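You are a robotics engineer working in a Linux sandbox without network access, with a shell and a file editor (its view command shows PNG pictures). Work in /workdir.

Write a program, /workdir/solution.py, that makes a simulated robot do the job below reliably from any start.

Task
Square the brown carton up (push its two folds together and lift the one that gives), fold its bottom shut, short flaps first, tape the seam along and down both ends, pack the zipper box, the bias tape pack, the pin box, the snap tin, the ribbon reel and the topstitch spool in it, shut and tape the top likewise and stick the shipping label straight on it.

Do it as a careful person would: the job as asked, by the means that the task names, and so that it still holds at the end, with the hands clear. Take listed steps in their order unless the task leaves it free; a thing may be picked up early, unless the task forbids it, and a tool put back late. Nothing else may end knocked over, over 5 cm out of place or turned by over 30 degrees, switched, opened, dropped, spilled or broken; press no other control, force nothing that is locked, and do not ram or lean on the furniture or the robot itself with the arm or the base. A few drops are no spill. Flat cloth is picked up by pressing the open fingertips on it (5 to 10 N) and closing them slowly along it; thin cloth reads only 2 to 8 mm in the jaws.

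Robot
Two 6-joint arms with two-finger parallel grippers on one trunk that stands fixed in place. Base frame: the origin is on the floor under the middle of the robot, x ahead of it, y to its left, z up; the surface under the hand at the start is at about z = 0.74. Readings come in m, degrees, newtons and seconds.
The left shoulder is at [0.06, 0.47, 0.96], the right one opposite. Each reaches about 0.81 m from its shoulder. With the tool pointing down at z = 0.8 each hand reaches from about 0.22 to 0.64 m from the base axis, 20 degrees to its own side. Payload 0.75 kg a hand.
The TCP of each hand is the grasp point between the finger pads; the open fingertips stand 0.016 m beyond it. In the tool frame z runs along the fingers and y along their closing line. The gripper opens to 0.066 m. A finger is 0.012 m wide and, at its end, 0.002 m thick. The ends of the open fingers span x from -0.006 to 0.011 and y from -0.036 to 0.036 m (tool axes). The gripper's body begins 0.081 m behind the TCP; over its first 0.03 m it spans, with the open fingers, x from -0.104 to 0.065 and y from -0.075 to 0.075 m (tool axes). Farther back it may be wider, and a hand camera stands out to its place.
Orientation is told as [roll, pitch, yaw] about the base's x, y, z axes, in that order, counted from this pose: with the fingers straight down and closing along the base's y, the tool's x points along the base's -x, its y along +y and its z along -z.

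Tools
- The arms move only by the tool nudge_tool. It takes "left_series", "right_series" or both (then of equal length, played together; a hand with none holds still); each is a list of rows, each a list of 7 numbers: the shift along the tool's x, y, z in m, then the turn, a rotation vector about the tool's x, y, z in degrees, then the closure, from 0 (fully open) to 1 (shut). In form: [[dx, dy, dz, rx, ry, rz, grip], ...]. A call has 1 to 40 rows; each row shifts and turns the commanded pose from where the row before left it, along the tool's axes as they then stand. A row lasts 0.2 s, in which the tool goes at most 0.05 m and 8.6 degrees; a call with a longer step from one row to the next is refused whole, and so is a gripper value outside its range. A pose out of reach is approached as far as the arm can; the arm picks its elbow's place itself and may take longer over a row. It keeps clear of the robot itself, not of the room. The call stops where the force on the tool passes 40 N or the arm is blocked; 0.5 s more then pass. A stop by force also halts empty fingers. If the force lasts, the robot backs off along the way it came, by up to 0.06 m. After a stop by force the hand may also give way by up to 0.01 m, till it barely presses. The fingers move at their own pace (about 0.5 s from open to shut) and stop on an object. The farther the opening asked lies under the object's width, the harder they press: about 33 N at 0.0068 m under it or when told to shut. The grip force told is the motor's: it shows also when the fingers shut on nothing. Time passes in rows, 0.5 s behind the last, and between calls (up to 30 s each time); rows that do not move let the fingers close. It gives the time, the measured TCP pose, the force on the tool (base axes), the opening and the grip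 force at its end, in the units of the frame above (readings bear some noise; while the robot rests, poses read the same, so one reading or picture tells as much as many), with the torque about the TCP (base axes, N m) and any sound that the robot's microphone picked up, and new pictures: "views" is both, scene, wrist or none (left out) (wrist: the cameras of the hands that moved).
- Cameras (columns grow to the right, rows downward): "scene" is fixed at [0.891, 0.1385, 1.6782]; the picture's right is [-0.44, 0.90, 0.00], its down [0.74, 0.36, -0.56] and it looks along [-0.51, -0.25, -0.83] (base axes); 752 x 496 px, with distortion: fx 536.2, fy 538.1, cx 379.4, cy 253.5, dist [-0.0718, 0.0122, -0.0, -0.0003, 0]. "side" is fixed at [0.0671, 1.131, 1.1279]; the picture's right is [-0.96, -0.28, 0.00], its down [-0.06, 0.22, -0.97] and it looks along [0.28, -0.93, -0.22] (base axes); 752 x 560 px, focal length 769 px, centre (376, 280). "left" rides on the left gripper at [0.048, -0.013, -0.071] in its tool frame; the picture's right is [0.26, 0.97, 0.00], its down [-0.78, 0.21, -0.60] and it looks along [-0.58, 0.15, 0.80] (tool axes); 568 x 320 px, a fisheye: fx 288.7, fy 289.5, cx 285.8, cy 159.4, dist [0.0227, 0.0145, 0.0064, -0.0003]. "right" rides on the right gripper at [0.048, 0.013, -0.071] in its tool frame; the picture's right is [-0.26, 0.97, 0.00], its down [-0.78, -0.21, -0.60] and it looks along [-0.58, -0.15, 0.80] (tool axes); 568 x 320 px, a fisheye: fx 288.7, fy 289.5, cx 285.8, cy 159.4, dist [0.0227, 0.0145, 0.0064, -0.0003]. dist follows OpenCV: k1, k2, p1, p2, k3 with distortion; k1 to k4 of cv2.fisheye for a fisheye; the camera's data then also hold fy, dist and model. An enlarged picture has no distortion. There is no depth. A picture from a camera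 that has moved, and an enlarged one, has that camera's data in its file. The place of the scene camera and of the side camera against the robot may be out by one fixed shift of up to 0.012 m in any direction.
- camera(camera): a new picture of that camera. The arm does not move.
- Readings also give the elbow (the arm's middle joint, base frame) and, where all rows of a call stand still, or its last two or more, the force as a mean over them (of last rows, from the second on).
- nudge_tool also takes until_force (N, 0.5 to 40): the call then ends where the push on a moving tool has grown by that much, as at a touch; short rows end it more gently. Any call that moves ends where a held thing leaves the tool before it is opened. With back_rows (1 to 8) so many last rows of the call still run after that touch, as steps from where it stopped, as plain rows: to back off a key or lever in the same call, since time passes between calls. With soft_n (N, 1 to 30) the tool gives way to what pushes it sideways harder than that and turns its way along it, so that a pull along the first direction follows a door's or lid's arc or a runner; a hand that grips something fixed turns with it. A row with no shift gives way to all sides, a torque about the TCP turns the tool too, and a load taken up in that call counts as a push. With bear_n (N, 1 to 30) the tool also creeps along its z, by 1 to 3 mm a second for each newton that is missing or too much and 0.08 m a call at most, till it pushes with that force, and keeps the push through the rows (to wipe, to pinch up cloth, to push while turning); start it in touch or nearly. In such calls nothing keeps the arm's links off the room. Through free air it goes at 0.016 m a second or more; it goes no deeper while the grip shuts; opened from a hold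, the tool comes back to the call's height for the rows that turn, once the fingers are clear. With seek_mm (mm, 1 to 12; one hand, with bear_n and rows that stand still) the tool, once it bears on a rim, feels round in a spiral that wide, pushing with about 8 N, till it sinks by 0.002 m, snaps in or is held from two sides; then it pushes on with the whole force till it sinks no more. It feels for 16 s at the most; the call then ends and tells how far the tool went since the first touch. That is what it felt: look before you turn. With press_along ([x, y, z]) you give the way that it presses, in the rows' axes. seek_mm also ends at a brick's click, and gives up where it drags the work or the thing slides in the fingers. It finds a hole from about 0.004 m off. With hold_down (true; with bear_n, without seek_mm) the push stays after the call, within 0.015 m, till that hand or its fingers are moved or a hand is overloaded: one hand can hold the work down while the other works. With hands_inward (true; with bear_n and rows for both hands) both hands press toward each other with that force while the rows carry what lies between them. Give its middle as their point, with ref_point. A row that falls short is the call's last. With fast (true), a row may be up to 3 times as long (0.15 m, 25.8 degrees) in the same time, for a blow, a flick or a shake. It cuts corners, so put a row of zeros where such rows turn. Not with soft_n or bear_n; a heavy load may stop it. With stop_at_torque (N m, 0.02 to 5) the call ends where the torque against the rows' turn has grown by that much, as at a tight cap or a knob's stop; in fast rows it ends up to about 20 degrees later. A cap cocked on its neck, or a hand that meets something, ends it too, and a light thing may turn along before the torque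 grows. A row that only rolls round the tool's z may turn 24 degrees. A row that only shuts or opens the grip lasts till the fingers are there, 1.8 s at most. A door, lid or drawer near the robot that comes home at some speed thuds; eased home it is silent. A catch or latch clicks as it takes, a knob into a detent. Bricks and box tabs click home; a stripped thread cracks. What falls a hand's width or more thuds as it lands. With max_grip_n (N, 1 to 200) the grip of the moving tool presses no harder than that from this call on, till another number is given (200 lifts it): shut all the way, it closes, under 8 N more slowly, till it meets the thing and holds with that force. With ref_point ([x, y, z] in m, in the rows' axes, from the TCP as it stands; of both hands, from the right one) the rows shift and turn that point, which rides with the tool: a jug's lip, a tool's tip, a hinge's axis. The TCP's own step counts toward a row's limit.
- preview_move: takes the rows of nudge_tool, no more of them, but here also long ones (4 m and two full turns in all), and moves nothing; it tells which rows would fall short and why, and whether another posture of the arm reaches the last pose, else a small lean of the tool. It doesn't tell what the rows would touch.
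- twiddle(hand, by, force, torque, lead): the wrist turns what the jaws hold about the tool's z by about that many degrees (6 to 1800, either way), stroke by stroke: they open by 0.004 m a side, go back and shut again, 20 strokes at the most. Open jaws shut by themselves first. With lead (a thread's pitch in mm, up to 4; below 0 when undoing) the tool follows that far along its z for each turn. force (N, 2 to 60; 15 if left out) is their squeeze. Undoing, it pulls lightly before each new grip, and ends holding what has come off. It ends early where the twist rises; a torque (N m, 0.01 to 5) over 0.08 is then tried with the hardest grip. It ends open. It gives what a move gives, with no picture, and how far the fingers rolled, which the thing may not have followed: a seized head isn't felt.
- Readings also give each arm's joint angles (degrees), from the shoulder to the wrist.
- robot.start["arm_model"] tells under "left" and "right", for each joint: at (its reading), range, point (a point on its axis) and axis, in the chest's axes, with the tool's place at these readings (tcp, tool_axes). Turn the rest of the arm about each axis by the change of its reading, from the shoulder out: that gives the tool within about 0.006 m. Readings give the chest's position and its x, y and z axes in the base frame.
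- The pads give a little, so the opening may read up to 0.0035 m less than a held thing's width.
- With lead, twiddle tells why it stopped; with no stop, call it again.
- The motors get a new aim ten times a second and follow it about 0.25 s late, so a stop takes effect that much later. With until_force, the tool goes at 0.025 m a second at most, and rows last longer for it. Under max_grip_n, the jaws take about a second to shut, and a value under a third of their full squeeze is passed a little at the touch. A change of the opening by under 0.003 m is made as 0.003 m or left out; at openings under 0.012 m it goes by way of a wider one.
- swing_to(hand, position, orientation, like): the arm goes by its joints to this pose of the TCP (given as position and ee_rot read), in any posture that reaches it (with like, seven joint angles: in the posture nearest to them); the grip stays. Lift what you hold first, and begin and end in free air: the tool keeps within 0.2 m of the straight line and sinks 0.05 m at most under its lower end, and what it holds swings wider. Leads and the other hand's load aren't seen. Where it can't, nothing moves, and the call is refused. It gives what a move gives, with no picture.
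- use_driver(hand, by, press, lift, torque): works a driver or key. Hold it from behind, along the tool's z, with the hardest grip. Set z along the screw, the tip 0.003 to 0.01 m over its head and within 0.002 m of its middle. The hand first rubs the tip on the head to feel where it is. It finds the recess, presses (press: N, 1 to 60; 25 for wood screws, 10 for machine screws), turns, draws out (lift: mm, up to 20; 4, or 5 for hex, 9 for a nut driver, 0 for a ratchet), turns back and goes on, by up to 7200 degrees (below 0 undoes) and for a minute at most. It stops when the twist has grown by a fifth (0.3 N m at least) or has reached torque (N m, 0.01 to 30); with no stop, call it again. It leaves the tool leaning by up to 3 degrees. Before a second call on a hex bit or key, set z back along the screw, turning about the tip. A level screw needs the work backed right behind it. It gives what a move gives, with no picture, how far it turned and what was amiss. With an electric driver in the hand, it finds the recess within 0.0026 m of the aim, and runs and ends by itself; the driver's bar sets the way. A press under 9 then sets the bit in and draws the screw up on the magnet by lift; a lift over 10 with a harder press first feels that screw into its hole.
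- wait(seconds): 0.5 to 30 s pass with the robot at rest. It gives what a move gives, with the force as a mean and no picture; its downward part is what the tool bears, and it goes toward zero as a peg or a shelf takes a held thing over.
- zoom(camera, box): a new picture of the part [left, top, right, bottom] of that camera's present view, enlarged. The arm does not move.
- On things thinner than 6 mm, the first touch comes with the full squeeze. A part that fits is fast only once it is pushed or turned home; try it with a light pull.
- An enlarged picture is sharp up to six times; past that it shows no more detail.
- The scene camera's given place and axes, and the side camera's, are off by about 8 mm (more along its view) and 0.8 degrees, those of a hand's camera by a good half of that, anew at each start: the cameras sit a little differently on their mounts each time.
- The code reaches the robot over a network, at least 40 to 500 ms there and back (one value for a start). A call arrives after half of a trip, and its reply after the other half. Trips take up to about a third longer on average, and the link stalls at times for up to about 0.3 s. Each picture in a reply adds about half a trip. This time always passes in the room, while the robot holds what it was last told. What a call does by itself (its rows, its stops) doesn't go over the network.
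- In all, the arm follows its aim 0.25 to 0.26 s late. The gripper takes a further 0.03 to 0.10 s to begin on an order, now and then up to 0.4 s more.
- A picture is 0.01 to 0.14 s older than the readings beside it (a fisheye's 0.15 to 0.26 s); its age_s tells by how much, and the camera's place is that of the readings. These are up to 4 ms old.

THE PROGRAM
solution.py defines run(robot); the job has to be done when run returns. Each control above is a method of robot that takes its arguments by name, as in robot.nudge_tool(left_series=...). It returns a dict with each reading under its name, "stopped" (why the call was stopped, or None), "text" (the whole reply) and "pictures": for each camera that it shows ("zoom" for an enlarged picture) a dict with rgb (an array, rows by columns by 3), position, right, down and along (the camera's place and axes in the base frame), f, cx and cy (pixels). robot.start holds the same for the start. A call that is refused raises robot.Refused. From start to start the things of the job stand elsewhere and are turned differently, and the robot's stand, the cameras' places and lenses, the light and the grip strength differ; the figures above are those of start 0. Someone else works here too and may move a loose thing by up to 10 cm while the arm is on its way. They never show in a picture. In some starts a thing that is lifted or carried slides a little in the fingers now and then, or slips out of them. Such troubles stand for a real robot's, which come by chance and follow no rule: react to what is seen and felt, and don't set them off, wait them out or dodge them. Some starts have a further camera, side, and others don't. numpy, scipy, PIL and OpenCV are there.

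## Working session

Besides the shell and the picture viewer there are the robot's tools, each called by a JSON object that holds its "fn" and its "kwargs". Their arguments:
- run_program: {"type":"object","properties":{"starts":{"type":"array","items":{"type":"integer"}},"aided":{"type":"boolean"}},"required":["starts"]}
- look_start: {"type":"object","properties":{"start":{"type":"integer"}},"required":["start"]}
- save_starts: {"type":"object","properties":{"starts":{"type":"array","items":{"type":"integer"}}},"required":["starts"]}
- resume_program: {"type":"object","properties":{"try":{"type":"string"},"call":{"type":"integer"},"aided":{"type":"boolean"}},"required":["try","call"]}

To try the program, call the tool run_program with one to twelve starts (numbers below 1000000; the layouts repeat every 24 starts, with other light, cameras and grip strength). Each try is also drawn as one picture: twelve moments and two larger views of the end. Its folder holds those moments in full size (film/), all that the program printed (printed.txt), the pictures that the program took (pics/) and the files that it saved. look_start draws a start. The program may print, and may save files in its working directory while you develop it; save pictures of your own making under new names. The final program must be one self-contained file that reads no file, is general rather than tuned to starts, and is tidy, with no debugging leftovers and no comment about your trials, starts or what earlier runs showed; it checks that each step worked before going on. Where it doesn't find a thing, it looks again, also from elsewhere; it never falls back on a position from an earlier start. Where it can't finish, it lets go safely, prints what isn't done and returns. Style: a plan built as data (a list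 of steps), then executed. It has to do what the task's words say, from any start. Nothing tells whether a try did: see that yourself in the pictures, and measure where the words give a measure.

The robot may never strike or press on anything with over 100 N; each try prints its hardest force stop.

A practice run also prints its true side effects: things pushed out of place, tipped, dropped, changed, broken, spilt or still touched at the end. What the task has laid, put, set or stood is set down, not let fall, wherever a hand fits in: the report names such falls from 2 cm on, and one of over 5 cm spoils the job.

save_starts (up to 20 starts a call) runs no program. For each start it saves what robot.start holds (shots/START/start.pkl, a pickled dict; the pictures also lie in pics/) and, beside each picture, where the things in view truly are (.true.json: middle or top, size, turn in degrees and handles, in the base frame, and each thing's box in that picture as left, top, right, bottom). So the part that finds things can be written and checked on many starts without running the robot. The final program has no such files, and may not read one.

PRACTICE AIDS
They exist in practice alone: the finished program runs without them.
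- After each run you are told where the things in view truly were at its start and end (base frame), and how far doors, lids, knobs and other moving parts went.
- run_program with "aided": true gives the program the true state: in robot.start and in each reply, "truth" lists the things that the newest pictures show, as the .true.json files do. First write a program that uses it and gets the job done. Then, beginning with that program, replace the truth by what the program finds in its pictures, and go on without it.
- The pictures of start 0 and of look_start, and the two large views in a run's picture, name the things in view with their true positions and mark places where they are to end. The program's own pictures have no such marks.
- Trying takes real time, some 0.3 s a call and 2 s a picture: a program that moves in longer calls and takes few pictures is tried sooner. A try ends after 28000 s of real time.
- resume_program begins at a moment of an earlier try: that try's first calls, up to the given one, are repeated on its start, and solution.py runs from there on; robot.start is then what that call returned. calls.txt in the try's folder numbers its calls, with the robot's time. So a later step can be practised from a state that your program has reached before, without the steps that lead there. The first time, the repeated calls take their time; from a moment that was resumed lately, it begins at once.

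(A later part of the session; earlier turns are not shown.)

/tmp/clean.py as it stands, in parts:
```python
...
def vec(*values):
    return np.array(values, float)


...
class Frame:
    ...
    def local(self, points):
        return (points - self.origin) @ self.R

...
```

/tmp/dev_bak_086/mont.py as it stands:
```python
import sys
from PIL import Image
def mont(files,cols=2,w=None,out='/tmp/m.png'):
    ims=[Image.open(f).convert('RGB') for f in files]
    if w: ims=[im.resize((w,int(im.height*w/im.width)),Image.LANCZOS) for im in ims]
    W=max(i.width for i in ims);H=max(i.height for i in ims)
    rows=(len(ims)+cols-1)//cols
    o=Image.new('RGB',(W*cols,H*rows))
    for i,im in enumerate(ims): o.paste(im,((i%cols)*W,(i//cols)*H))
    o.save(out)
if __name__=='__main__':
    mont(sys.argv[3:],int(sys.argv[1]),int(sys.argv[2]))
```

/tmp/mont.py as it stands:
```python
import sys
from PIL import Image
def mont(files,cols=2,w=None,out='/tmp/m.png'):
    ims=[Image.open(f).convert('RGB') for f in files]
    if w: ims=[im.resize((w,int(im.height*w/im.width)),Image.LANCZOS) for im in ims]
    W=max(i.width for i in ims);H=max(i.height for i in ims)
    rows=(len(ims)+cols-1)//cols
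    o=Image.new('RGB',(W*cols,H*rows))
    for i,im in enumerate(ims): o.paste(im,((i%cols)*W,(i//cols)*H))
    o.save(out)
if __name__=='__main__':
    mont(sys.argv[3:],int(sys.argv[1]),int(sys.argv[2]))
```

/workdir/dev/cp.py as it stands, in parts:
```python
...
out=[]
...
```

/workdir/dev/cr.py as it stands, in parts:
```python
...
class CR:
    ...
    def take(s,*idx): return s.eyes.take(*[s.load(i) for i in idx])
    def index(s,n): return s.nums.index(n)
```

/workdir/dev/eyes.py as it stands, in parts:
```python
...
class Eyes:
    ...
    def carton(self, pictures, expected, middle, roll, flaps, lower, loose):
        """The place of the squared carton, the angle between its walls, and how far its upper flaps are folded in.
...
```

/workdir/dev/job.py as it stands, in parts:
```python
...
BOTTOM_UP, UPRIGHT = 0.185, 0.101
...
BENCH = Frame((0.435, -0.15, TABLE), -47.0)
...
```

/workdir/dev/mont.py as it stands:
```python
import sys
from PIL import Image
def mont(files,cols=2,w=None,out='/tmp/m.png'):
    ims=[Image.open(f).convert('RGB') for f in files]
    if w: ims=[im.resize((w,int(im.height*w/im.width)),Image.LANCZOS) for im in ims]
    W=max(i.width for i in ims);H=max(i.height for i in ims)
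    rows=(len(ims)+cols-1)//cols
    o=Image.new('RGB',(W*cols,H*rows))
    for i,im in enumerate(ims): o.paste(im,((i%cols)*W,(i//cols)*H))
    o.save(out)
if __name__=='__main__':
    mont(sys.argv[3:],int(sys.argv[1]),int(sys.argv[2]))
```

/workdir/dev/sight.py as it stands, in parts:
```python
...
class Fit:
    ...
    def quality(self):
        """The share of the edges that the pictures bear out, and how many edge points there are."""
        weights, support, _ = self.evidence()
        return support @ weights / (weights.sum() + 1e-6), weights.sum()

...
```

{"fn": "run_program", "kwargs": {"starts": [36,37,38,39,40,41]}}

```text
start 36: the program ran to its end; ended at 1426 s after 721 calls; force stops 0; side effects: none; picture: runs/086_start36/film.png
truly, at the start (base frame, m): brown carton middle [0.383, -0.139, 0.742], turned -77.0 degrees; zipper box middle [0.394, 0.25, 0.754], turned -26.0 degrees; brown carton inside top [0.34, -0.149, 0.828], turned -77.0 degrees; bias tape pack middle [0.46, 0.074, 0.751], turned 6.0 degrees; pin box middle [0.345, 0.06, 0.752], turned -116.0 degrees; snap tin middle [0.623, -0.06, 0.755], turned -9.0 degrees; ribbon reel middle [0.496, 0.216, 0.754], turned -170.0 degrees; topstitch spool middle [0.294, 0.149, 0.768], turned -61.0 degrees; shipping label middle [0.632, 0.177, 0.815], turned -102.0 degrees; brown carton left wall middle [0.375, -0.105, 0.749], turned to 2.0 degrees (shut 90.0, open 0.0); brown carton front bottom flap middle [0.292, -0.16, 0.742], turned to 0.0 degrees (shut 90.0, open 0.0); brown carton back wall middle [0.422, -0.305, 0.752], turned to 178.0 degrees (shut 90.0, open 0.0); brown carton left bottom flap middle [0.288, -0.125, 0.749], turned to 0.0 degrees (shut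 90.0, open 0.0); brown carton back bottom flap middle [0.33, -0.326, 0.752], turned to 0.0 degrees (shut 90.0, open 0.0); brown carton front top flap middle [0.475, -0.118, 0.742], turned to 0.0 degrees (shut 90.0, open 0.0); brown carton left top flap middle [0.463, -0.085, 0.749], turned to 0.0 degrees (shut 90.0, open 0.0)
truly, at the end (base frame, m): brown carton middle [0.52, -0.085, 0.792], turned -48.0 degrees; zipper box middle [0.425, -0.15, 0.781], turned 48.0 degrees; brown carton inside top [0.455, -0.143, 0.748], turned -48.0 degrees; bias tape pack middle [0.42, -0.145, 0.757], turned 44.0 degrees; pin box middle [0.446, -0.195, 0.758], turned 47.0 degrees; snap tin middle [0.492, -0.147, 0.761], turned 114.0 degrees; ribbon reel middle [0.481, -0.095, 0.76], turned -99.0 degrees; topstitch spool middle [0.496, -0.1, 0.801], turned 15.0 degrees; shipping label middle [0.484, -0.122, 0.845], turned -138.0 degrees; brown carton left top flap middle [0.406, -0.086, 0.838], turned to 91.7 degrees (shut 90.0, open 0.0); brown carton back top flap middle [0.427, -0.177, 0.843], turned to 90.2 degrees (shut 90.0, open 0.0); brown carton front top flap middle [0.488, -0.114, 0.843], turned to 90.3 degrees (shut 90.0, open 0.0); brown carton left wall middle [0.376, -0.055, 0.792], turned to 87.8 degrees (shut 90.0, open 0.0); brown carton back wall middle [0.395, -0.206, 0.792], turned to 92.2 degrees (shut 90.0, open 0.0); brown carton right top flap middle [0.509, -0.205, 0.839], turned to 90.3 degrees (shut 90.0, open 0.0); brown carton left bottom flap middle [0.406, -0.086, 0.745], turned to 89.7 degrees (shut 90.0, open 0.0)
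truly, parts that move: brown carton left wall turns from 90 (shut) to 0 (open) degrees: 2 at the start, 2 to 92.5 on the way, 87.8 at the end; brown carton front bottom flap turns from 90 (shut) to 0 (open) degrees: 0 at the start, -1.6 to 90.4 on the way, 90 at the end; brown carton back wall turns from 90 (shut) to 0 (open) degrees: 178 at the start, 45 to 178 on the way, 92.2 at the end; brown carton left bottom flap turns from 90 (shut) to 0 (open) degrees: 0 at the start, -19.1 to 159.3 on the way, 89.7 at the end; brown carton back bottom flap turns from 90 (shut) to 0 (open) degrees: 0 at the start, -1.5 to 90.3 on the way, 90 at the end; brown carton front top flap turns from 90 (shut) to 0 (open) degrees: 0 at the start, -89.1 to 90.3 on the way, 90.3 at the end; brown carton left top flap turns from 90 (shut) to 0 (open) degrees: 0 at the start, 0 to 161.8 on the way, 91.7 at the end; brown carton right bottom flap turns from 90 (shut) to 0 (open) degrees: -0 at the start, -0.5 to 162.9 on the way, 89.7 at the end
The carton is packed, taped and labelled.

start 37: the program ran to its end; ended at 433 s after 192 calls; force stops 0; side effects: none; picture: runs/086_start37/film.png
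truly, at the start (base frame, m): brown carton middle [0.427, -0.105, 0.742], turned -90.0 degrees; zipper box middle [0.32, 0.267, 0.754], turned -178.0 degrees; brown carton inside top [0.382, -0.105, 0.828], turned -90.0 degrees; bias tape pack middle [0.525, 0.079, 0.751], turned -141.0 degrees; pin box middle [0.312, 0.096, 0.752], turned -130.0 degrees; snap tin middle [0.418, 0.177, 0.755], turned -104.0 degrees; ribbon reel middle [0.597, 0.264, 0.754], turned 5.0 degrees; topstitch spool middle [0.498, 0.281, 0.768], turned 180.0 degrees; shipping label middle [0.622, 0.16, 0.815], turned -90.0 degrees; brown carton left bottom flap middle [0.337, -0.07, 0.749], turned to 0.0 degrees (shut 90.0, open 0.0); brown carton front bottom flap middle [0.333, -0.105, 0.742], turned to 0.0 degrees (shut 90.0, open 0.0); brown carton left wall middle [0.427, -0.07, 0.749], turned to 2.0 degrees (shut 90.0, open 0.0); brown carton back bottom flap middle [0.333, -0.275, 0.752], turned to 0.0 degrees (shut 90.0, open 0.0); brown carton left top flap middle [0.517, -0.07, 0.749], turned to 0.0 degrees (shut 90.0, open 0.0); brown carton front top flap middle [0.521, -0.105, 0.742], turned to 0.0 degrees (shut 90.0, open 0.0); brown carton back wall middle [0.427, -0.275, 0.752], turned to 178.0 degrees (shut 90.0, open 0.0)
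truly, at the end (base frame, m): brown carton middle [0.439, -0.28, 0.876], turned -41.0 degrees; zipper box middle [0.32, 0.267, 0.754], turned -178.0 degrees; brown carton inside top [0.496, -0.215, 0.921], turned -41.0 degrees; bias tape pack middle [0.359, 0.572, 0.751], turned 180.0 degrees; pin box middle [0.362, 0.437, 0.752], turned -1.0 degrees; snap tin middle [0.418, 0.177, 0.755], turned -104.0 degrees; ribbon reel middle [0.597, 0.264, 0.754], turned 5.0 degrees; topstitch spool middle [0.498, 0.281, 0.768], turned 180.0 degrees; shipping label middle [0.622, 0.16, 0.815], turned -90.0 degrees; brown carton front bottom flap middle [0.439, -0.279, 0.97], turned to 1.0 degrees (shut 90.0, open 0.0); brown carton left bottom flap middle [0.408, -0.138, 0.966], turned to 3.0 degrees (shut 90.0, open 0.0); brown carton right bottom flap middle [0.563, -0.272, 0.946], turned to 58.7 degrees (shut 90.0, open 0.0); brown carton back bottom flap middle [0.559, -0.153, 0.97], turned to -1.5 degrees (shut 90.0, open 0.0); brown carton left wall middle [0.407, -0.136, 0.876], turned to 87.8 degrees (shut 90.0, open 0.0); brown carton right wall middle [0.59, -0.297, 0.876], turned to 87.8 degrees (shut 90.0, open 0.0); brown carton back wall middle [0.558, -0.154, 0.876], turned to 92.2 degrees (shut 90.0, open 0.0)
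truly, parts that move: brown carton left bottom flap turns from 90 (shut) to 0 (open) degrees: 0 at the start, -18.7 to 7 on the way, 3 at the end; brown carton front bottom flap turns from 90 (shut) to 0 (open) degrees: 0 at the start, 0 to 1.8 on the way, 1 at the end; brown carton left wall turns from 90 (shut) to 0 (open) degrees: 2 at the start, 2 to 92.4 on the way, 87.8 at the end; brown carton back bottom flap turns from 90 (shut) to 0 (open) degrees: 0 at the start, -2.6 to 0 on the way, -1.5 at the end; brown carton left top flap turns from 90 (shut) to 0 (open) degrees: 0 at the start, 0 to 0 on the way, 0 at the end; brown carton front top flap turns from 90 (shut) to 0 (open) degrees: 0 at the start, 0 to 0 on the way, 0 at the end; brown carton back wall turns from 90 (shut) to 0 (open) degrees: 178 at the start, 45 to 178 on the way, 92.2 at the end; brown carton right bottom flap turns from 90 (shut) to 0 (open) degrees: -0 at the start, -0.6 to 110.9 on the way, 58.7 at the end
Setback in "fold short flaps": a short flap did not fold
Setback in "fold short flaps": a short flap did not fold
Setback in "fold short flaps": a short flap did not fold
Setback in "fold short flaps": a short flap did not fold
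Not done: fold short flaps, crease short flaps, brace feet, crease short flaps, fold long flaps, take gun, lay tape, return gun, check tape, lay on side, set upright, centre carton, spread long flaps, pack pin box, pack snap tin, pack ribbon reel, pack bias tape pack, pack zipper box, pack topstitch spool, fold short flaps, crease short flaps, fold long flaps, take gun, lay tape, return gun, check tape, stick label, check label

start 38: the program ran to its end; ended at 761 s after 358 calls; force stops 0; side effects: none; picture: runs/086_start38/film.png
truly, at the start (base frame, m): brown carton middle [0.496, -0.016, 0.742], turned -97.0 degrees; zipper box middle [0.341, 0.301, 0.754], turned -108.0 degrees; brown carton inside top [0.452, -0.01, 0.828], turned -97.0 degrees; bias tape pack middle [0.544, 0.174, 0.751], turned -122.0 degrees; pin box middle [0.319, 0.152, 0.752], turned 88.0 degrees; snap tin middle [0.461, 0.311, 0.755], turned 131.0 degrees; ribbon reel middle [0.681, 0.133, 0.754], turned -126.0 degrees; topstitch spool middle [0.577, 0.293, 0.768], turned -29.0 degrees; shipping label middle [0.688, 0.279, 0.815], turned -114.0 degrees; brown carton front bottom flap middle [0.403, -0.004, 0.742], turned to 0.0 degrees (shut 90.0, open 0.0); brown carton left bottom flap middle [0.412, 0.03, 0.749], turned to 0.0 degrees (shut 90.0, open 0.0); brown carton back bottom flap middle [0.382, -0.173, 0.752], turned to 0.0 degrees (shut 90.0, open 0.0); brown carton right bottom flap middle [0.382, -0.208, 0.745], turned to -0.0 degrees (shut 90.0, open 0.0); brown carton left wall middle [0.501, 0.019, 0.749], turned to 2.0 degrees (shut 90.0, open 0.0); brown carton back wall middle [0.475, -0.184, 0.752], turned to 178.0 degrees (shut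 90.0, open 0.0); brown carton right wall middle [0.471, -0.219, 0.745], turned to 2.0 degrees (shut 90.0, open 0.0)
truly, at the end (base frame, m): brown carton middle [0.402, -0.166, 0.742], turned -18.0 degrees; zipper box middle [0.341, 0.301, 0.754], turned -108.0 degrees; brown carton inside top [0.388, -0.209, 0.828], turned -18.0 degrees; bias tape pack middle [0.364, 0.615, 0.751], turned 180.0 degrees; pin box middle [0.36, 0.479, 0.752], turned 179.0 degrees; snap tin middle [0.461, 0.311, 0.755], turned 131.0 degrees; ribbon reel middle [0.422, 0.243, 0.754], turned -149.0 degrees; topstitch spool middle [0.577, 0.293, 0.768], turned -29.0 degrees; shipping label middle [0.688, 0.279, 0.815], turned -114.0 degrees; brown carton back top flap middle [0.437, -0.079, 0.915], turned to 0.1 degrees (shut 90.0, open 0.0); brown carton left top flap middle [0.325, -0.048, 0.828], turned to 12.3 degrees (shut 90.0, open 0.0); brown carton back wall middle [0.408, -0.168, 0.915], turned to 92.3 degrees (shut 90.0, open 0.0); brown carton left wall middle [0.289, -0.129, 0.829], turned to 87.7 degrees (shut 90.0, open 0.0); brown carton back bottom flap middle [0.392, -0.216, 0.872], turned to 90.3 degrees (shut 90.0, open 0.0); brown carton left bottom flap middle [0.315, -0.187, 0.827], turned to 90.0 degrees (shut 90.0, open 0.0); brown carton front top flap middle [0.431, -0.077, 0.743], turned to 1.1 degrees (shut 90.0, open 0.0)
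truly, parts that move: brown carton front bottom flap turns from 90 (shut) to 0 (open) degrees: 0 at the start, -1.5 to 90.3 on the way, 90.2 at the end; brown carton left bottom flap turns from 90 (shut) to 0 (open) degrees: 0 at the start, -18.7 to 163.2 on the way, 90 at the end; brown carton back bottom flap turns from 90 (shut) to 0 (open) degrees: 0 at the start, -1.5 to 90.4 on the way, 90.3 at the end; brown carton right bottom flap turns from 90 (shut) to 0 (open) degrees: -0 at the start, -2.2 to 164.7 on the way, 91.2 at the end; brown carton left wall turns from 90 (shut) to 0 (open) degrees: 2 at the start, 2 to 92.9 on the way, 87.7 at the end; brown carton back wall turns from 90 (shut) to 0 (open) degrees: 178 at the start, 45 to 178 on the way, 92.3 at the end; brown carton right wall turns from 90 (shut) to 0 (open) degrees: 2 at the start, 2 to 135 on the way, 87.8 at the end; brown carton right top flap turns from 90 (shut) to 0 (open) degrees: -0 at the start, -0 to -0 on the way, -0 at the end
Setback in "set upright": the left arm does not reach [ 0.356 -0.128  0.974]
Setback in "set upright": the left arm does not reach [ 0.356 -0.128  0.974]
Setback in "set upright": the left arm does not reach [ 0.356 -0.128  0.974]
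Setback in "set upright": the left arm does not reach [ 0.356 -0.128  0.974]
Not done: set upright, centre carton, spread long flaps, pack pin box, pack snap tin, pack ribbon reel, pack bias tape pack, pack zipper box, pack topstitch spool, fold short flaps, crease short flaps, fold long flaps, take gun, lay tape, return gun, check tape, stick label, check label

start 39: the program ran to its end; ended at 1567 s after 724 calls; force stops 0; side effects: none; picture: runs/086_start39/film.png
truly, at the start (base frame, m): brown carton middle [0.409, -0.186, 0.742], turned -75.0 degrees; zipper box middle [0.336, 0.233, 0.754], turned 61.0 degrees; brown carton inside top [0.366, -0.198, 0.828], turned -75.0 degrees; bias tape pack middle [0.402, 0.061, 0.751], turned -106.0 degrees; pin box middle [0.502, 0.121, 0.752], turned 23.0 degrees; snap tin middle [0.313, 0.024, 0.755], turned -144.0 degrees; ribbon reel middle [0.504, 0.03, 0.754], turned 121.0 degrees; topstitch spool middle [0.505, 0.21, 0.768], turned -16.0 degrees; shipping label middle [0.626, 0.117, 0.815], turned -113.0 degrees; brown carton left bottom flap middle [0.313, -0.176, 0.749], turned to 0.0 degrees (shut 90.0, open 0.0); brown carton front bottom flap middle [0.319, -0.211, 0.742], turned to 0.0 degrees (shut 90.0, open 0.0); brown carton left wall middle [0.4, -0.152, 0.749], turned to 2.0 degrees (shut 90.0, open 0.0); brown carton left top flap middle [0.487, -0.129, 0.749], turned to 0.0 degrees (shut 90.0, open 0.0); brown carton front top flap middle [0.5, -0.162, 0.742], turned to 0.0 degrees (shut 90.0, open 0.0); brown carton back bottom flap middle [0.363, -0.375, 0.752], turned to 0.0 degrees (shut 90.0, open 0.0); label feeder middle [0.65, 0.107, 0.777], turned -113.0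 degrees
truly, at the end (base frame, m): brown carton middle [0.52, -0.09, 0.792], turned -49.0 degrees; zipper box middle [0.429, -0.163, 0.782], turned -137.0 degrees; brown carton inside top [0.454, -0.147, 0.748], turned -49.0 degrees; bias tape pack middle [0.427, -0.15, 0.757], turned 41.0 degrees; pin box middle [0.447, -0.201, 0.759], turned 42.0 degrees; snap tin middle [0.502, -0.164, 0.762], turned -33.0 degrees; ribbon reel middle [0.489, -0.106, 0.757], turned -179.0 degrees; topstitch spool middle [0.497, -0.11, 0.799], turned 52.0 degrees; shipping label middle [0.484, -0.13, 0.845], turned -139.0 degrees; brown carton left top flap middle [0.406, -0.088, 0.839], turned to 90.6 degrees (shut 90.0, open 0.0); brown carton back top flap middle [0.425, -0.18, 0.843], turned to 90.2 degrees (shut 90.0, open 0.0); brown carton left wall middle [0.376, -0.057, 0.792], turned to 87.9 degrees (shut 90.0, open 0.0); brown carton front top flap middle [0.487, -0.118, 0.843], turned to 90.3 degrees (shut 90.0, open 0.0); brown carton right top flap middle [0.506, -0.21, 0.839], turned to 90.0 degrees (shut 90.0, open 0.0); brown carton back wall middle [0.392, -0.208, 0.792], turned to 92.1 degrees (shut 90.0, open 0.0); brown carton left bottom flap middle [0.406, -0.088, 0.745], turned to 89.7 degrees (shut 90.0, open 0.0)
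truly, parts that move: brown carton left bottom flap turns from 90 (shut) to 0 (open) degrees: 0 at the start, -15.2 to 157.2 on the way, 89.7 at the end; brown carton front bottom flap turns from 90 (shut) to 0 (open) degrees: 0 at the start, -1.6 to 90.4 on the way, 90 at the end; brown carton left wall turns from 90 (shut) to 0 (open) degrees: 2 at the start, 2 to 90.8 on the way, 87.9 at the end; brown carton left top flap turns from 90 (shut) to 0 (open) degrees: 0 at the start, 0 to 160 on the way, 90.6 at the end; brown carton front top flap turns from 90 (shut) to 0 (open) degrees: 0 at the start, -92 to 90.3 on the way, 90.3 at the end; brown carton back bottom flap turns from 90 (shut) to 0 (open) degrees: 0 at the start, -1.5 to 90.3 on the way, 90 at the end; brown carton back wall turns from 90 (shut) to 0 (open) degrees: 178 at the start, 45 to 178 on the way, 92.1 at the end; brown carton right bottom flap turns from 90 (shut) to 0 (open) degrees: -0 at the start, -0.9 to 163.7 on the way, 89.7 at the end
Setback in "fold long flaps": the jaws missed a flap
The carton is packed, taped and labelled.

start 40: the program ran to its end; ended at 544 s after 218 calls; force stops 0; side effects: parcel is still touched; parcel front bottom is still touched; picture: runs/086_start40/film.png
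truly, at the start (base frame, m): brown carton middle [0.427, -0.105, 0.742], turned -90.0 degrees; zipper box middle [0.305, 0.235, 0.754], turned 124.0 degrees; brown carton inside top [0.382, -0.105, 0.828], turned -90.0 degrees; bias tape pack middle [0.389, 0.175, 0.751], turned -91.0 degrees; pin box middle [0.49, 0.212, 0.752], turned -66.0 degrees; snap tin middle [0.406, 0.286, 0.755], turned 78.0 degrees; ribbon reel middle [0.502, 0.046, 0.754], turned 25.0 degrees; topstitch spool middle [0.629, 0.062, 0.768], turned 169.0 degrees; shipping label middle [0.622, 0.16, 0.815], turned -90.0 degrees; brown carton left bottom flap middle [0.337, -0.07, 0.749], turned to 0.0 degrees (shut 90.0, open 0.0); brown carton front bottom flap middle [0.333, -0.105, 0.742], turned to 0.0 degrees (shut 90.0, open 0.0); brown carton left wall middle [0.427, -0.07, 0.749], turned to 2.0 degrees (shut 90.0, open 0.0); brown carton back bottom flap middle [0.333, -0.275, 0.752], turned to 0.0 degrees (shut 90.0, open 0.0); brown carton back wall middle [0.427, -0.275, 0.752], turned to 178.0 degrees (shut 90.0, open 0.0); brown carton left top flap middle [0.517, -0.07, 0.749], turned to 0.0 degrees (shut 90.0, open 0.0); brown carton front top flap middle [0.521, -0.105, 0.742], turned to 0.0 degrees (shut 90.0, open 0.0)
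truly, at the end (base frame, m): brown carton middle [0.22, -0.183, 0.814], turned -67.0 degrees; zipper box middle [0.305, 0.235, 0.754], turned 124.0 degrees; bias tape pack middle [0.349, 0.438, 0.751], turned -1.0 degrees; pin box middle [0.49, 0.212, 0.752], turned -66.0 degrees; snap tin middle [0.406, 0.286, 0.755], turned 78.0 degrees; ribbon reel middle [0.352, 0.581, 0.754], turned 69.0 degrees; topstitch spool middle [0.345, 0.717, 0.768], turned -93.0 degrees; shipping label middle [0.622, 0.161, 0.815], turned -90.0 degrees; brown carton back bottom flap middle [0.219, -0.229, 1.006], turned to -0.3 degrees (shut 90.0, open 0.0); brown carton back wall middle [0.296, -0.189, 0.97], turned to 92.3 degrees (shut 90.0, open 0.0); brown carton back top flap middle [0.373, -0.148, 0.934], turned to -1.2 degrees (shut 90.0, open 0.0); brown carton left bottom flap middle [0.186, -0.136, 0.923], turned to 86.8 degrees (shut 90.0, open 0.0); brown carton left top flap middle [0.286, -0.047, 0.878], turned to 14.1 degrees (shut 90.0, open 0.0); brown carton right wall middle [0.305, -0.295, 0.869], turned to 87.7 degrees (shut 90.0, open 0.0); brown carton left wall middle [0.21, -0.076, 0.914], turned to 87.7 degrees (shut 90.0, open 0.0); brown carton right top flap middle [0.379, -0.256, 0.835], turned to 0.1 degrees (shut 90.0, open 0.0)
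truly, parts that move: brown carton left bottom flap turns from 90 (shut) to 0 (open) degrees: 0 at the start, -17.2 to 160.3 on the way, 86.8 at the end; brown carton front bottom flap turns from 90 (shut) to 0 (open) degrees: 0 at the start, -2 to 0.7 on the way, -1.4 at the end; brown carton left wall turns from 90 (shut) to 0 (open) degrees: 2 at the start, 2 to 135 on the way, 87.7 at the end; brown carton back bottom flap turns from 90 (shut) to 0 (open) degrees: 0 at the start, -1.5 to 0.7 on the way, -0.3 at the end; brown carton back wall turns from 90 (shut) to 0 (open) degrees: 178 at the start, 45 to 178 on the way, 92.3 at the end; brown carton left top flap turns from 90 (shut) to 0 (open) degrees: 0 at the start, 0 to 31.4 on the way, 14.1 at the end; brown carton front top flap turns from 90 (shut) to 0 (open) degrees: 0 at the start, -0.4 to 1.2 on the way, 1.2 at the end; brown carton back top flap turns from 90 (shut) to 0 (open) degrees: 0 at the start, -1.5 to 2 on the way, -1.2 at the end
Setback in "brace feet": the carton is not seen clearly
Setback in "brace feet": the carton is not seen clearly
Setback in "brace feet": the carton is not seen clearly
Setback in "brace feet": the carton is not seen clearly
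Not done: brace feet, crease short flaps, fold long flaps, take gun, lay tape, return gun, check tape, lay on side, set upright, centre carton, spread long flaps, pack pin box, pack snap tin, pack ribbon reel, pack bias tape pack, pack zipper box, pack topstitch spool, fold short flaps, crease short flaps, fold long flaps, take gun, lay tape, return gun, check tape, stick label, check label

start 41: the program ran to its end; ended at 498 s after 221 calls; force stops 0; side effects: none; picture: runs/086_start41/film.png
truly, at the start (base frame, m): brown carton middle [0.477, -0.055, 0.742], turned -90.0 degrees; zipper box middle [0.338, 0.316, 0.754], turned 2.0 degrees; brown carton inside top [0.432, -0.055, 0.828], turned -90.0 degrees; bias tape pack middle [0.545, 0.11, 0.751], turned 1.0 degrees; pin box middle [0.57, 0.186, 0.752], turned -152.0 degrees; snap tin middle [0.427, 0.331, 0.755], turned 87.0 degrees; ribbon reel middle [0.498, 0.321, 0.754], turned -82.0 degrees; topstitch spool middle [0.575, 0.272, 0.768], turned 38.0 degrees; shipping label middle [0.672, 0.21, 0.815], turned -90.0 degrees; brown carton front bottom flap middle [0.383, -0.055, 0.742], turned to 0.0 degrees (shut 90.0, open 0.0); brown carton left bottom flap middle [0.387, -0.02, 0.749], turned to 0.0 degrees (shut 90.0, open 0.0); brown carton back bottom flap middle [0.383, -0.225, 0.752], turned to 0.0 degrees (shut 90.0, open 0.0); brown carton left wall middle [0.477, -0.02, 0.749], turned to 2.0 degrees (shut 90.0, open 0.0); brown carton back wall middle [0.477, -0.225, 0.752], turned to 178.0 degrees (shut 90.0, open 0.0); brown carton front top flap middle [0.571, -0.055, 0.742], turned to 0.0 degrees (shut 90.0, open 0.0); brown carton left top flap middle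 [0.567, -0.02, 0.749], turned to 0.0 degrees (shut 90.0, open 0.0)
truly, at the end (base frame, m): brown carton middle [0.421, -0.191, 0.876], turned -67.0 degrees; zipper box middle [0.338, 0.316, 0.754], turned 2.0 degrees; brown carton inside top [0.501, -0.156, 0.921], turned -67.0 degrees; bias tape pack middle [0.35, 0.496, 0.751], turned 1.0 degrees; pin box middle [0.57, 0.186, 0.752], turned -152.0 degrees; snap tin middle [0.427, 0.331, 0.755], turned 87.0 degrees; ribbon reel middle [0.498, 0.321, 0.754], turned -82.0 degrees; topstitch spool middle [0.575, 0.272, 0.768], turned 38.0 degrees; shipping label middle [0.672, 0.21, 0.815], turned -90.0 degrees; brown carton front bottom flap middle [0.422, -0.191, 0.97], turned to 0.7 degrees (shut 90.0, open 0.0); brown carton left bottom flap middle [0.469, -0.088, 0.922], turned to 91.7 degrees (shut 90.0, open 0.0); brown carton right bottom flap middle [0.535, -0.231, 0.921], turned to 93.0 degrees (shut 90.0, open 0.0); brown carton left wall middle [0.454, -0.047, 0.876], turned to 87.7 degrees (shut 90.0, open 0.0); brown carton back bottom flap middle [0.583, -0.128, 0.97], turned to -0.7 degrees (shut 90.0, open 0.0); brown carton right wall middle [0.55, -0.271, 0.876], turned to 87.7 degrees (shut 90.0, open 0.0); brown carton back wall middle [0.583, -0.128, 0.876], turned to 92.3 degrees (shut 90.0, open 0.0)
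truly, parts that move: brown carton front bottom flap turns from 90 (shut) to 0 (open) degrees: 0 at the start, -0.8 to 1.4 on the way, 0.7 at the end; brown carton left bottom flap turns from 90 (shut) to 0 (open) degrees: 0 at the start, -17.9 to 163.4 on the way, 91.7 at the end; brown carton back bottom flap turns from 90 (shut) to 0 (open) degrees: 0 at the start, -2.2 to 0 on the way, -0.7 at the end; brown carton left wall turns from 90 (shut) to 0 (open) degrees: 2 at the start, 2 to 135 on the way, 87.7 at the end; brown carton back wall turns from 90 (shut) to 0 (open) degrees: 178 at the start, 45 to 178 on the way, 92.3 at the end; brown carton front top flap turns from 90 (shut) to 0 (open) degrees: 0 at the start, -9.8 to 0.1 on the way, 0.1 at the end; brown carton left top flap turns from 90 (shut) to 0 (open) degrees: 0 at the start, 0 to 34.1 on the way, 16.2 at the end; brown carton back top flap turns from 90 (shut) to 0 (open) degrees: 0 at the start, 0 to 3 on the way, 0.1 at the end
Setback in "fold short flaps": a short flap did not fold
Setback in "brace feet": the jaws missed a flap
Setback in "fold long flaps": the left arm does not reach [ 0.598 -0.076  1.07 ]
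Setback in "fold long flaps": the left arm does not reach [ 0.598 -0.076  1.07 ]
Setback in "fold long flaps": the left arm does not reach [ 0.598 -0.076  1.07 ]
Setback in "fold long flaps": the left arm does not reach [ 0.598 -0.076  1.07 ]
Not done: fold long flaps, take gun, lay tape, return gun, check tape, lay on side, set upright, centre carton, spread long flaps, pack pin box, pack snap tin, pack ribbon reel, pack bias tape pack, pack zipper box, pack topstitch spool, fold short flaps, crease short flaps, fold long flaps, take gun, lay tape, return gun, check tape, stick label, check label
```

```bash
cd /workdir/dev; cat cp.py; for s in 37 38 40 41; do echo == $s; ls ../runs/086_start$s/pics/*.png | xargs -n1 basename | tr '\n' ' '; echo; done
```

```text
"""python3 dev/cp.py COLS WIDTH RUN/NUM[:a..b] ... pictures of a clean run by order around number NUM"""
import sys,glob,os
sys.path.insert(0,'/workdir/dev')
from mont import mont
out=[]
for a in sys.argv[3:]:
    run,rest=a.split('/'); num,_,rng=rest.partition(':'); lo,hi=map(int,(rng or '0..0').split('..'))
    fs=sorted(glob.glob(f'/workdir/runs/{run}/pics/*.png'),key=lambda f:int(os.path.basename(f).split('_')[0]))
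    i=next((i for i,f in enumerate(fs) if int(os.path.basename(f).split('_')[0])>=int(num)),len(fs)-1)
    out+=fs[max(0,i+lo):i+hi+1]
print([f.split('_start')[1].replace('/pics/',':')[:-4] for f in out])
mont(out,int(sys.argv[1]),int(sys.argv[2]))
== 37
000_left.png 000_right.png 000_scene.png 000_side.png 002_left.png 003_right.png 006_left.png 007_right.png 009_left.png 010_right.png 013_left.png 014_right.png 018_left.png 020_left.png 036_left.png 038_left.png 053_right.png 070_right.png 073_left.png 074_right.png 080_left.png 081_right.png 088_left.png 089_right.png 095_left.png 096_right.png 104_left.png 105_right.png 111_left.png 112_right.png 118_left.png 119_right.png 159_left.png 160_right.png 163_left.png 164_right.png 177_left.png 178_right.png 185_left.png 186_right.png 191_left.png 192_right.png 199_left.png 200_right.png 205_left.png 206_right.png 213_left.png 214_right.png 218_left.png 219_right.png 226_left.png 227_right.png 
== 38
000_left.png 000_right.png 000_scene.png 000_side.png 003_left.png 004_right.png 007_left.png 008_right.png 010_left.png 011_right.png 014_left.png 015_right.png 019_left.png 021_left.png 037_left.png 039_left.png 055_left.png 057_left.png 071_right.png 085_right.png 087_left.png 088_right.png 095_left.png 096_right.png 102_left.png 103_right.png 109_left.png 110_right.png 116_left.png 117_right.png 125_left.png 126_right.png 132_left.png 133_right.png 172_left.png 173_right.png 175_left.png 176_right.png 189_left.png 190_right.png 197_left.png 198_right.png 215_left.png 216_right.png 230_left.png 231_right.png 244_left.png 245_right.png 250_left.png 251_right.png 253_right.png 264_left.png 283_left.png 287_left.png 289_left.png 291_left.png 293_left.png 331_right.png 333_left.png 334_right.png 336_left.png 337_right.png 339_left.png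 340_right.png 347_left.png 348_right.png 361_left.png 362_right.png 372_left.png 373_right.png 384_left.png 385_right.png 396_left.png 397_right.png 
== 40
000_left.png 000_right.png 000_scene.png 000_side.png 002_left.png 003_right.png 006_left.png 007_right.png 009_left.png 010_right.png 014_left.png 015_right.png 019_left.png 021_left.png 037_left.png 039_left.png 055_left.png 057_left.png 071_right.png 085_right.png 088_left.png 089_right.png 095_left.png 096_right.png 102_left.png 104_right.png 110_left.png 111_right.png 119_left.png 120_right.png 126_left.png 127_right.png 133_left.png 134_right.png 140_left.png 141_right.png 183_left.png 184_right.png 186_left.png 187_right.png 200_left.png 201_right.png 208_left.png 209_right.png 224_left.png 225_right.png 238_left.png 239_right.png 244_left.png 245_right.png 250_left.png 251_right.png 256_left.png 257_right.png 
== 41
000_left.png 000_right.png 000_scene.png 000_side.png 003_left.png 004_right.png 007_left.png 008_right.png 010_left.png 011_right.png 014_left.png 015_right.png 019_left.png 021_left.png 035_right.png 050_right.png 053_left.png 054_right.png 060_left.png 062_right.png 068_left.png 069_right.png 076_left.png 077_right.png 083_left.png 084_right.png 092_left.png 093_right.png 099_left.png 100_right.png 142_left.png 143_right.png 146_left.png 147_right.png 160_left.png 161_right.png 168_left.png 169_right.png 174_left.png 175_right.png 182_left.png 183_right.png 200_left.png 201_right.png 216_left.png 217_right.png 226_left.png 227_right.png 240_left.png 241_right.png 245_left.png 246_right.png 251_left.png 252_right.png 256_left.png 257_right.png 
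```

View /workdir/runs/086_start37/film.png

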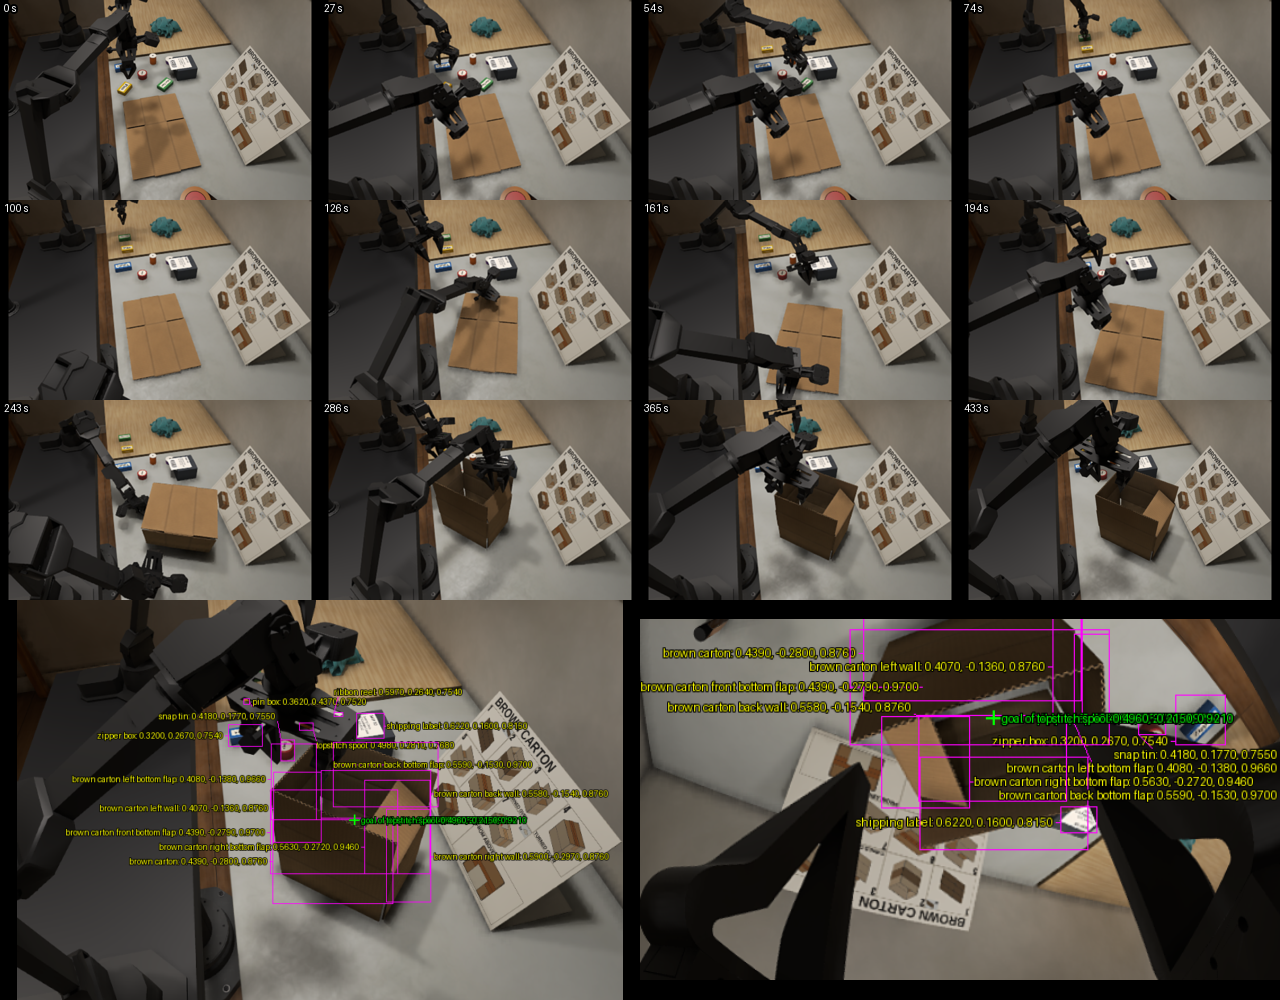

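View /workdir/runs/086_start40/film.png

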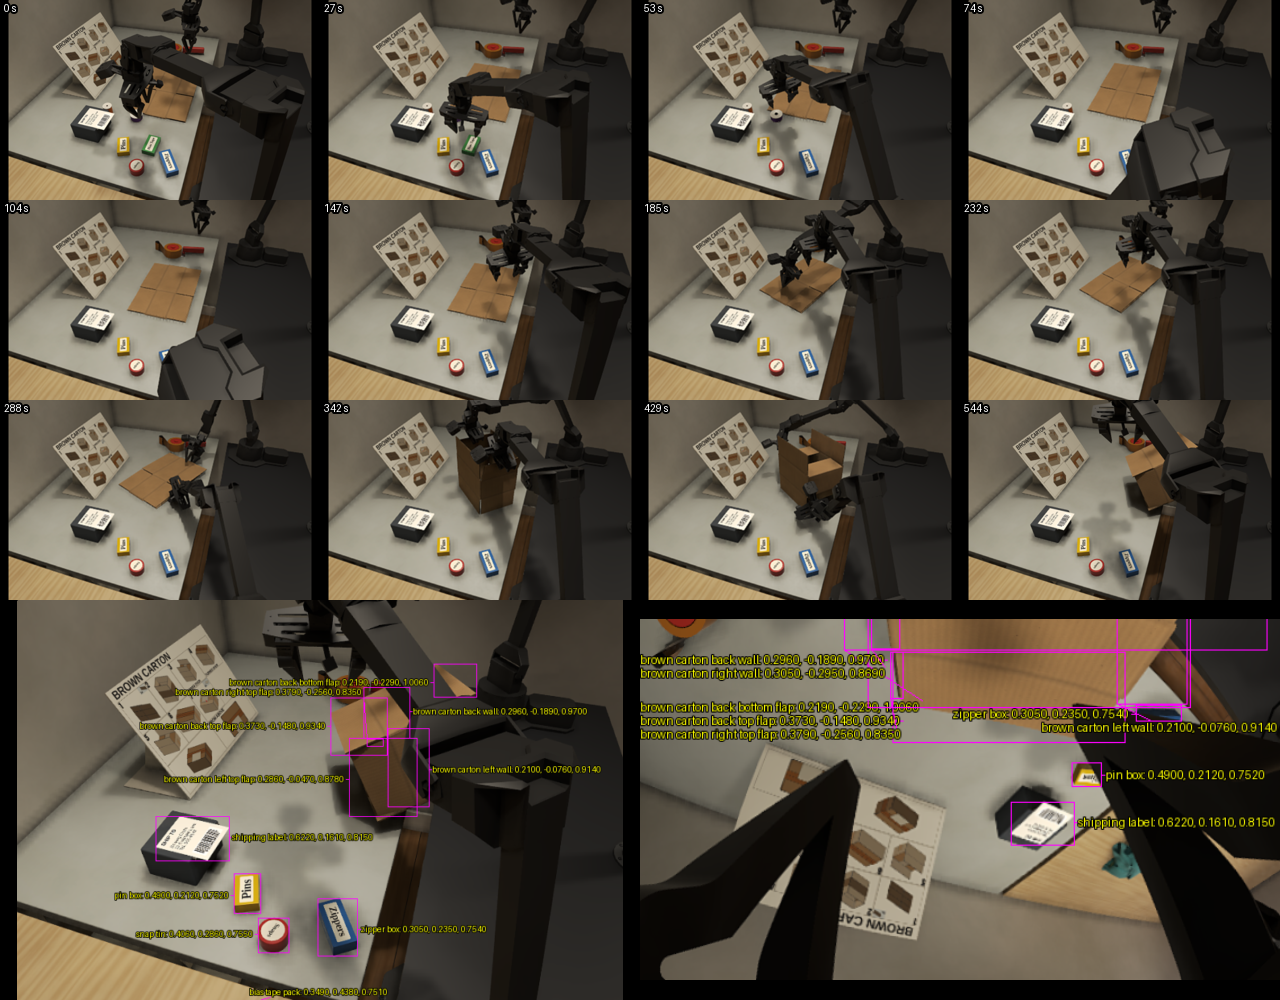

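```bash
cd /workdir/dev; export OMP_NUM_THREADS=1 OPENBLAS_NUM_THREADS=1; for s in 36 37 38 39 40 41; do d=../runs/086_start$s; echo $s $(stat -c %y $d/pics/002_left.png $d/pics/003_left.png $d/pics/000_left.png $d/film.png 2>/dev/null | cut -c12-19); done; ls -ld --time-style=full-iso ../runs/08[0-5]_* | awk '{print $7,$9}' | cut -c1-8,19- | tr '\n' ' '; echo
cat > t_track.py <<'E'
from cr import *
import multiprocessing as mp
def job(a):
    k,ns=a; r=CR(k); e=r.eyes; out=[k]; c=BENCH; fl=vec(0,18,0,-5)
    for n,kind in ns:
        i=r.index(n); P=r.take(i,i+1)
        try:
            if kind=='side': c,sh,f2=e.carton(P,BENCH,vec(0,-.044,.089),90,[90]*4,0,())
            else:
                if kind=='shut': fl=np.full(4,90.)
                if kind=='cr': fl=vec(0,88,0,88)
                c,sh,fl=e.carton(P,c,Z*(BOTTOM_UP-.0495),0,fl,0,range(4) if kind!='shut' else ())
            l=BENCH.local(c.origin)*1000
            out.append(f'  {n} at {l[0]:.0f},{l[1]:.0f},{c.yaw+47:.0f} sh {sh:.0f} fl {fl.round()} q {e.last.quality()[0]:.2f}')
        except Exception as x: out.append(f'  {n} {x}')
    return '\n'.join(out)
L=[('086_start37',[(n,'') for n in (159,163,177,185,191,199)]),
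('086_start38',[(172,''),(175,''),(189,''),(197,''),(215,'cr'),(230,'cr'),(333,'shut'),(339,'shut'),(347,'shut'),(361,'side')]),
('086_start40',[(183,''),(186,''),(200,''),(208,''),(224,'cr')]),
('086_start41',[(142,''),(146,''),(160,''),(168,''),(174,''),(182,''),(200,'cr'),(216,'cr'),(226,'cr'),(240,'cr')])]
with mp.Pool(2) as p: print('\n'.join(p.map(job,L)))
E
timeout 100 python3 t_track.py; python3 cp.py 4 400 086_start37/163:0..3 086_start41/146:0..3 086_start40/224:0..3 086_start38/347:0..3 086_start41/200:0..3
```

```text
36 00:00:00 00:00:00 00:00:00
37 00:00:00 00:00:00 00:00:00
38 00:00:00 00:00:00 00:00:00
39 00:00:00 00:00:00 00:00:00
40 00:00:00 00:00:00 00:00:00
41 00:00:00 00:00:00 00:00:00
16:17:38 ../runs/080_start8 16:19:03 ../runs/081_start8 16:21:00 ../runs/082_start8 16:33:42 ../runs/083_start13 17:45:40 ../runs/084_start1 17:47:35 ../runs/084_start10 17:23:22 ../runs/084_start11 17:49:12 ../runs/084_start13 17:40:06 ../runs/084_start18 17:10:29 ../runs/084_start19 17:27:00 ../runs/084_start2 17:06:06 ../runs/084_start20 17:44:48 ../runs/084_start21 17:25:06 ../runs/084_start4 17:29:36 ../runs/084_start5 17:55:06 ../runs/084_start6 19:19:42 ../runs/085_start24 19:48:33 ../runs/085_start25 18:47:13 ../runs/085_start26 19:13:37 ../runs/085_start27 18:28:32 ../runs/085_start28 19:14:17 ../runs/085_start29 18:51:52 ../runs/085_start30 19:56:29 ../runs/085_start31 18:42:42 ../runs/085_start32 19:23:57 ../runs/085_start33 18:56:30 ../runs/085_start34 19:15:19 ../runs/085_start35 
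['37:163_left', '37:164_right', '37:177_left', '37:178_right', '41:146_left', '41:147_right', '41:160_left', '41:161_right', '40:224_left', '40:225_right', '40:238_left', '40:239_right', '38:347_left', '38:348_right', '38:361_left', '38:362_right', '41:200_left', '41:201_right', '41:216_left', '41:217_right']
```

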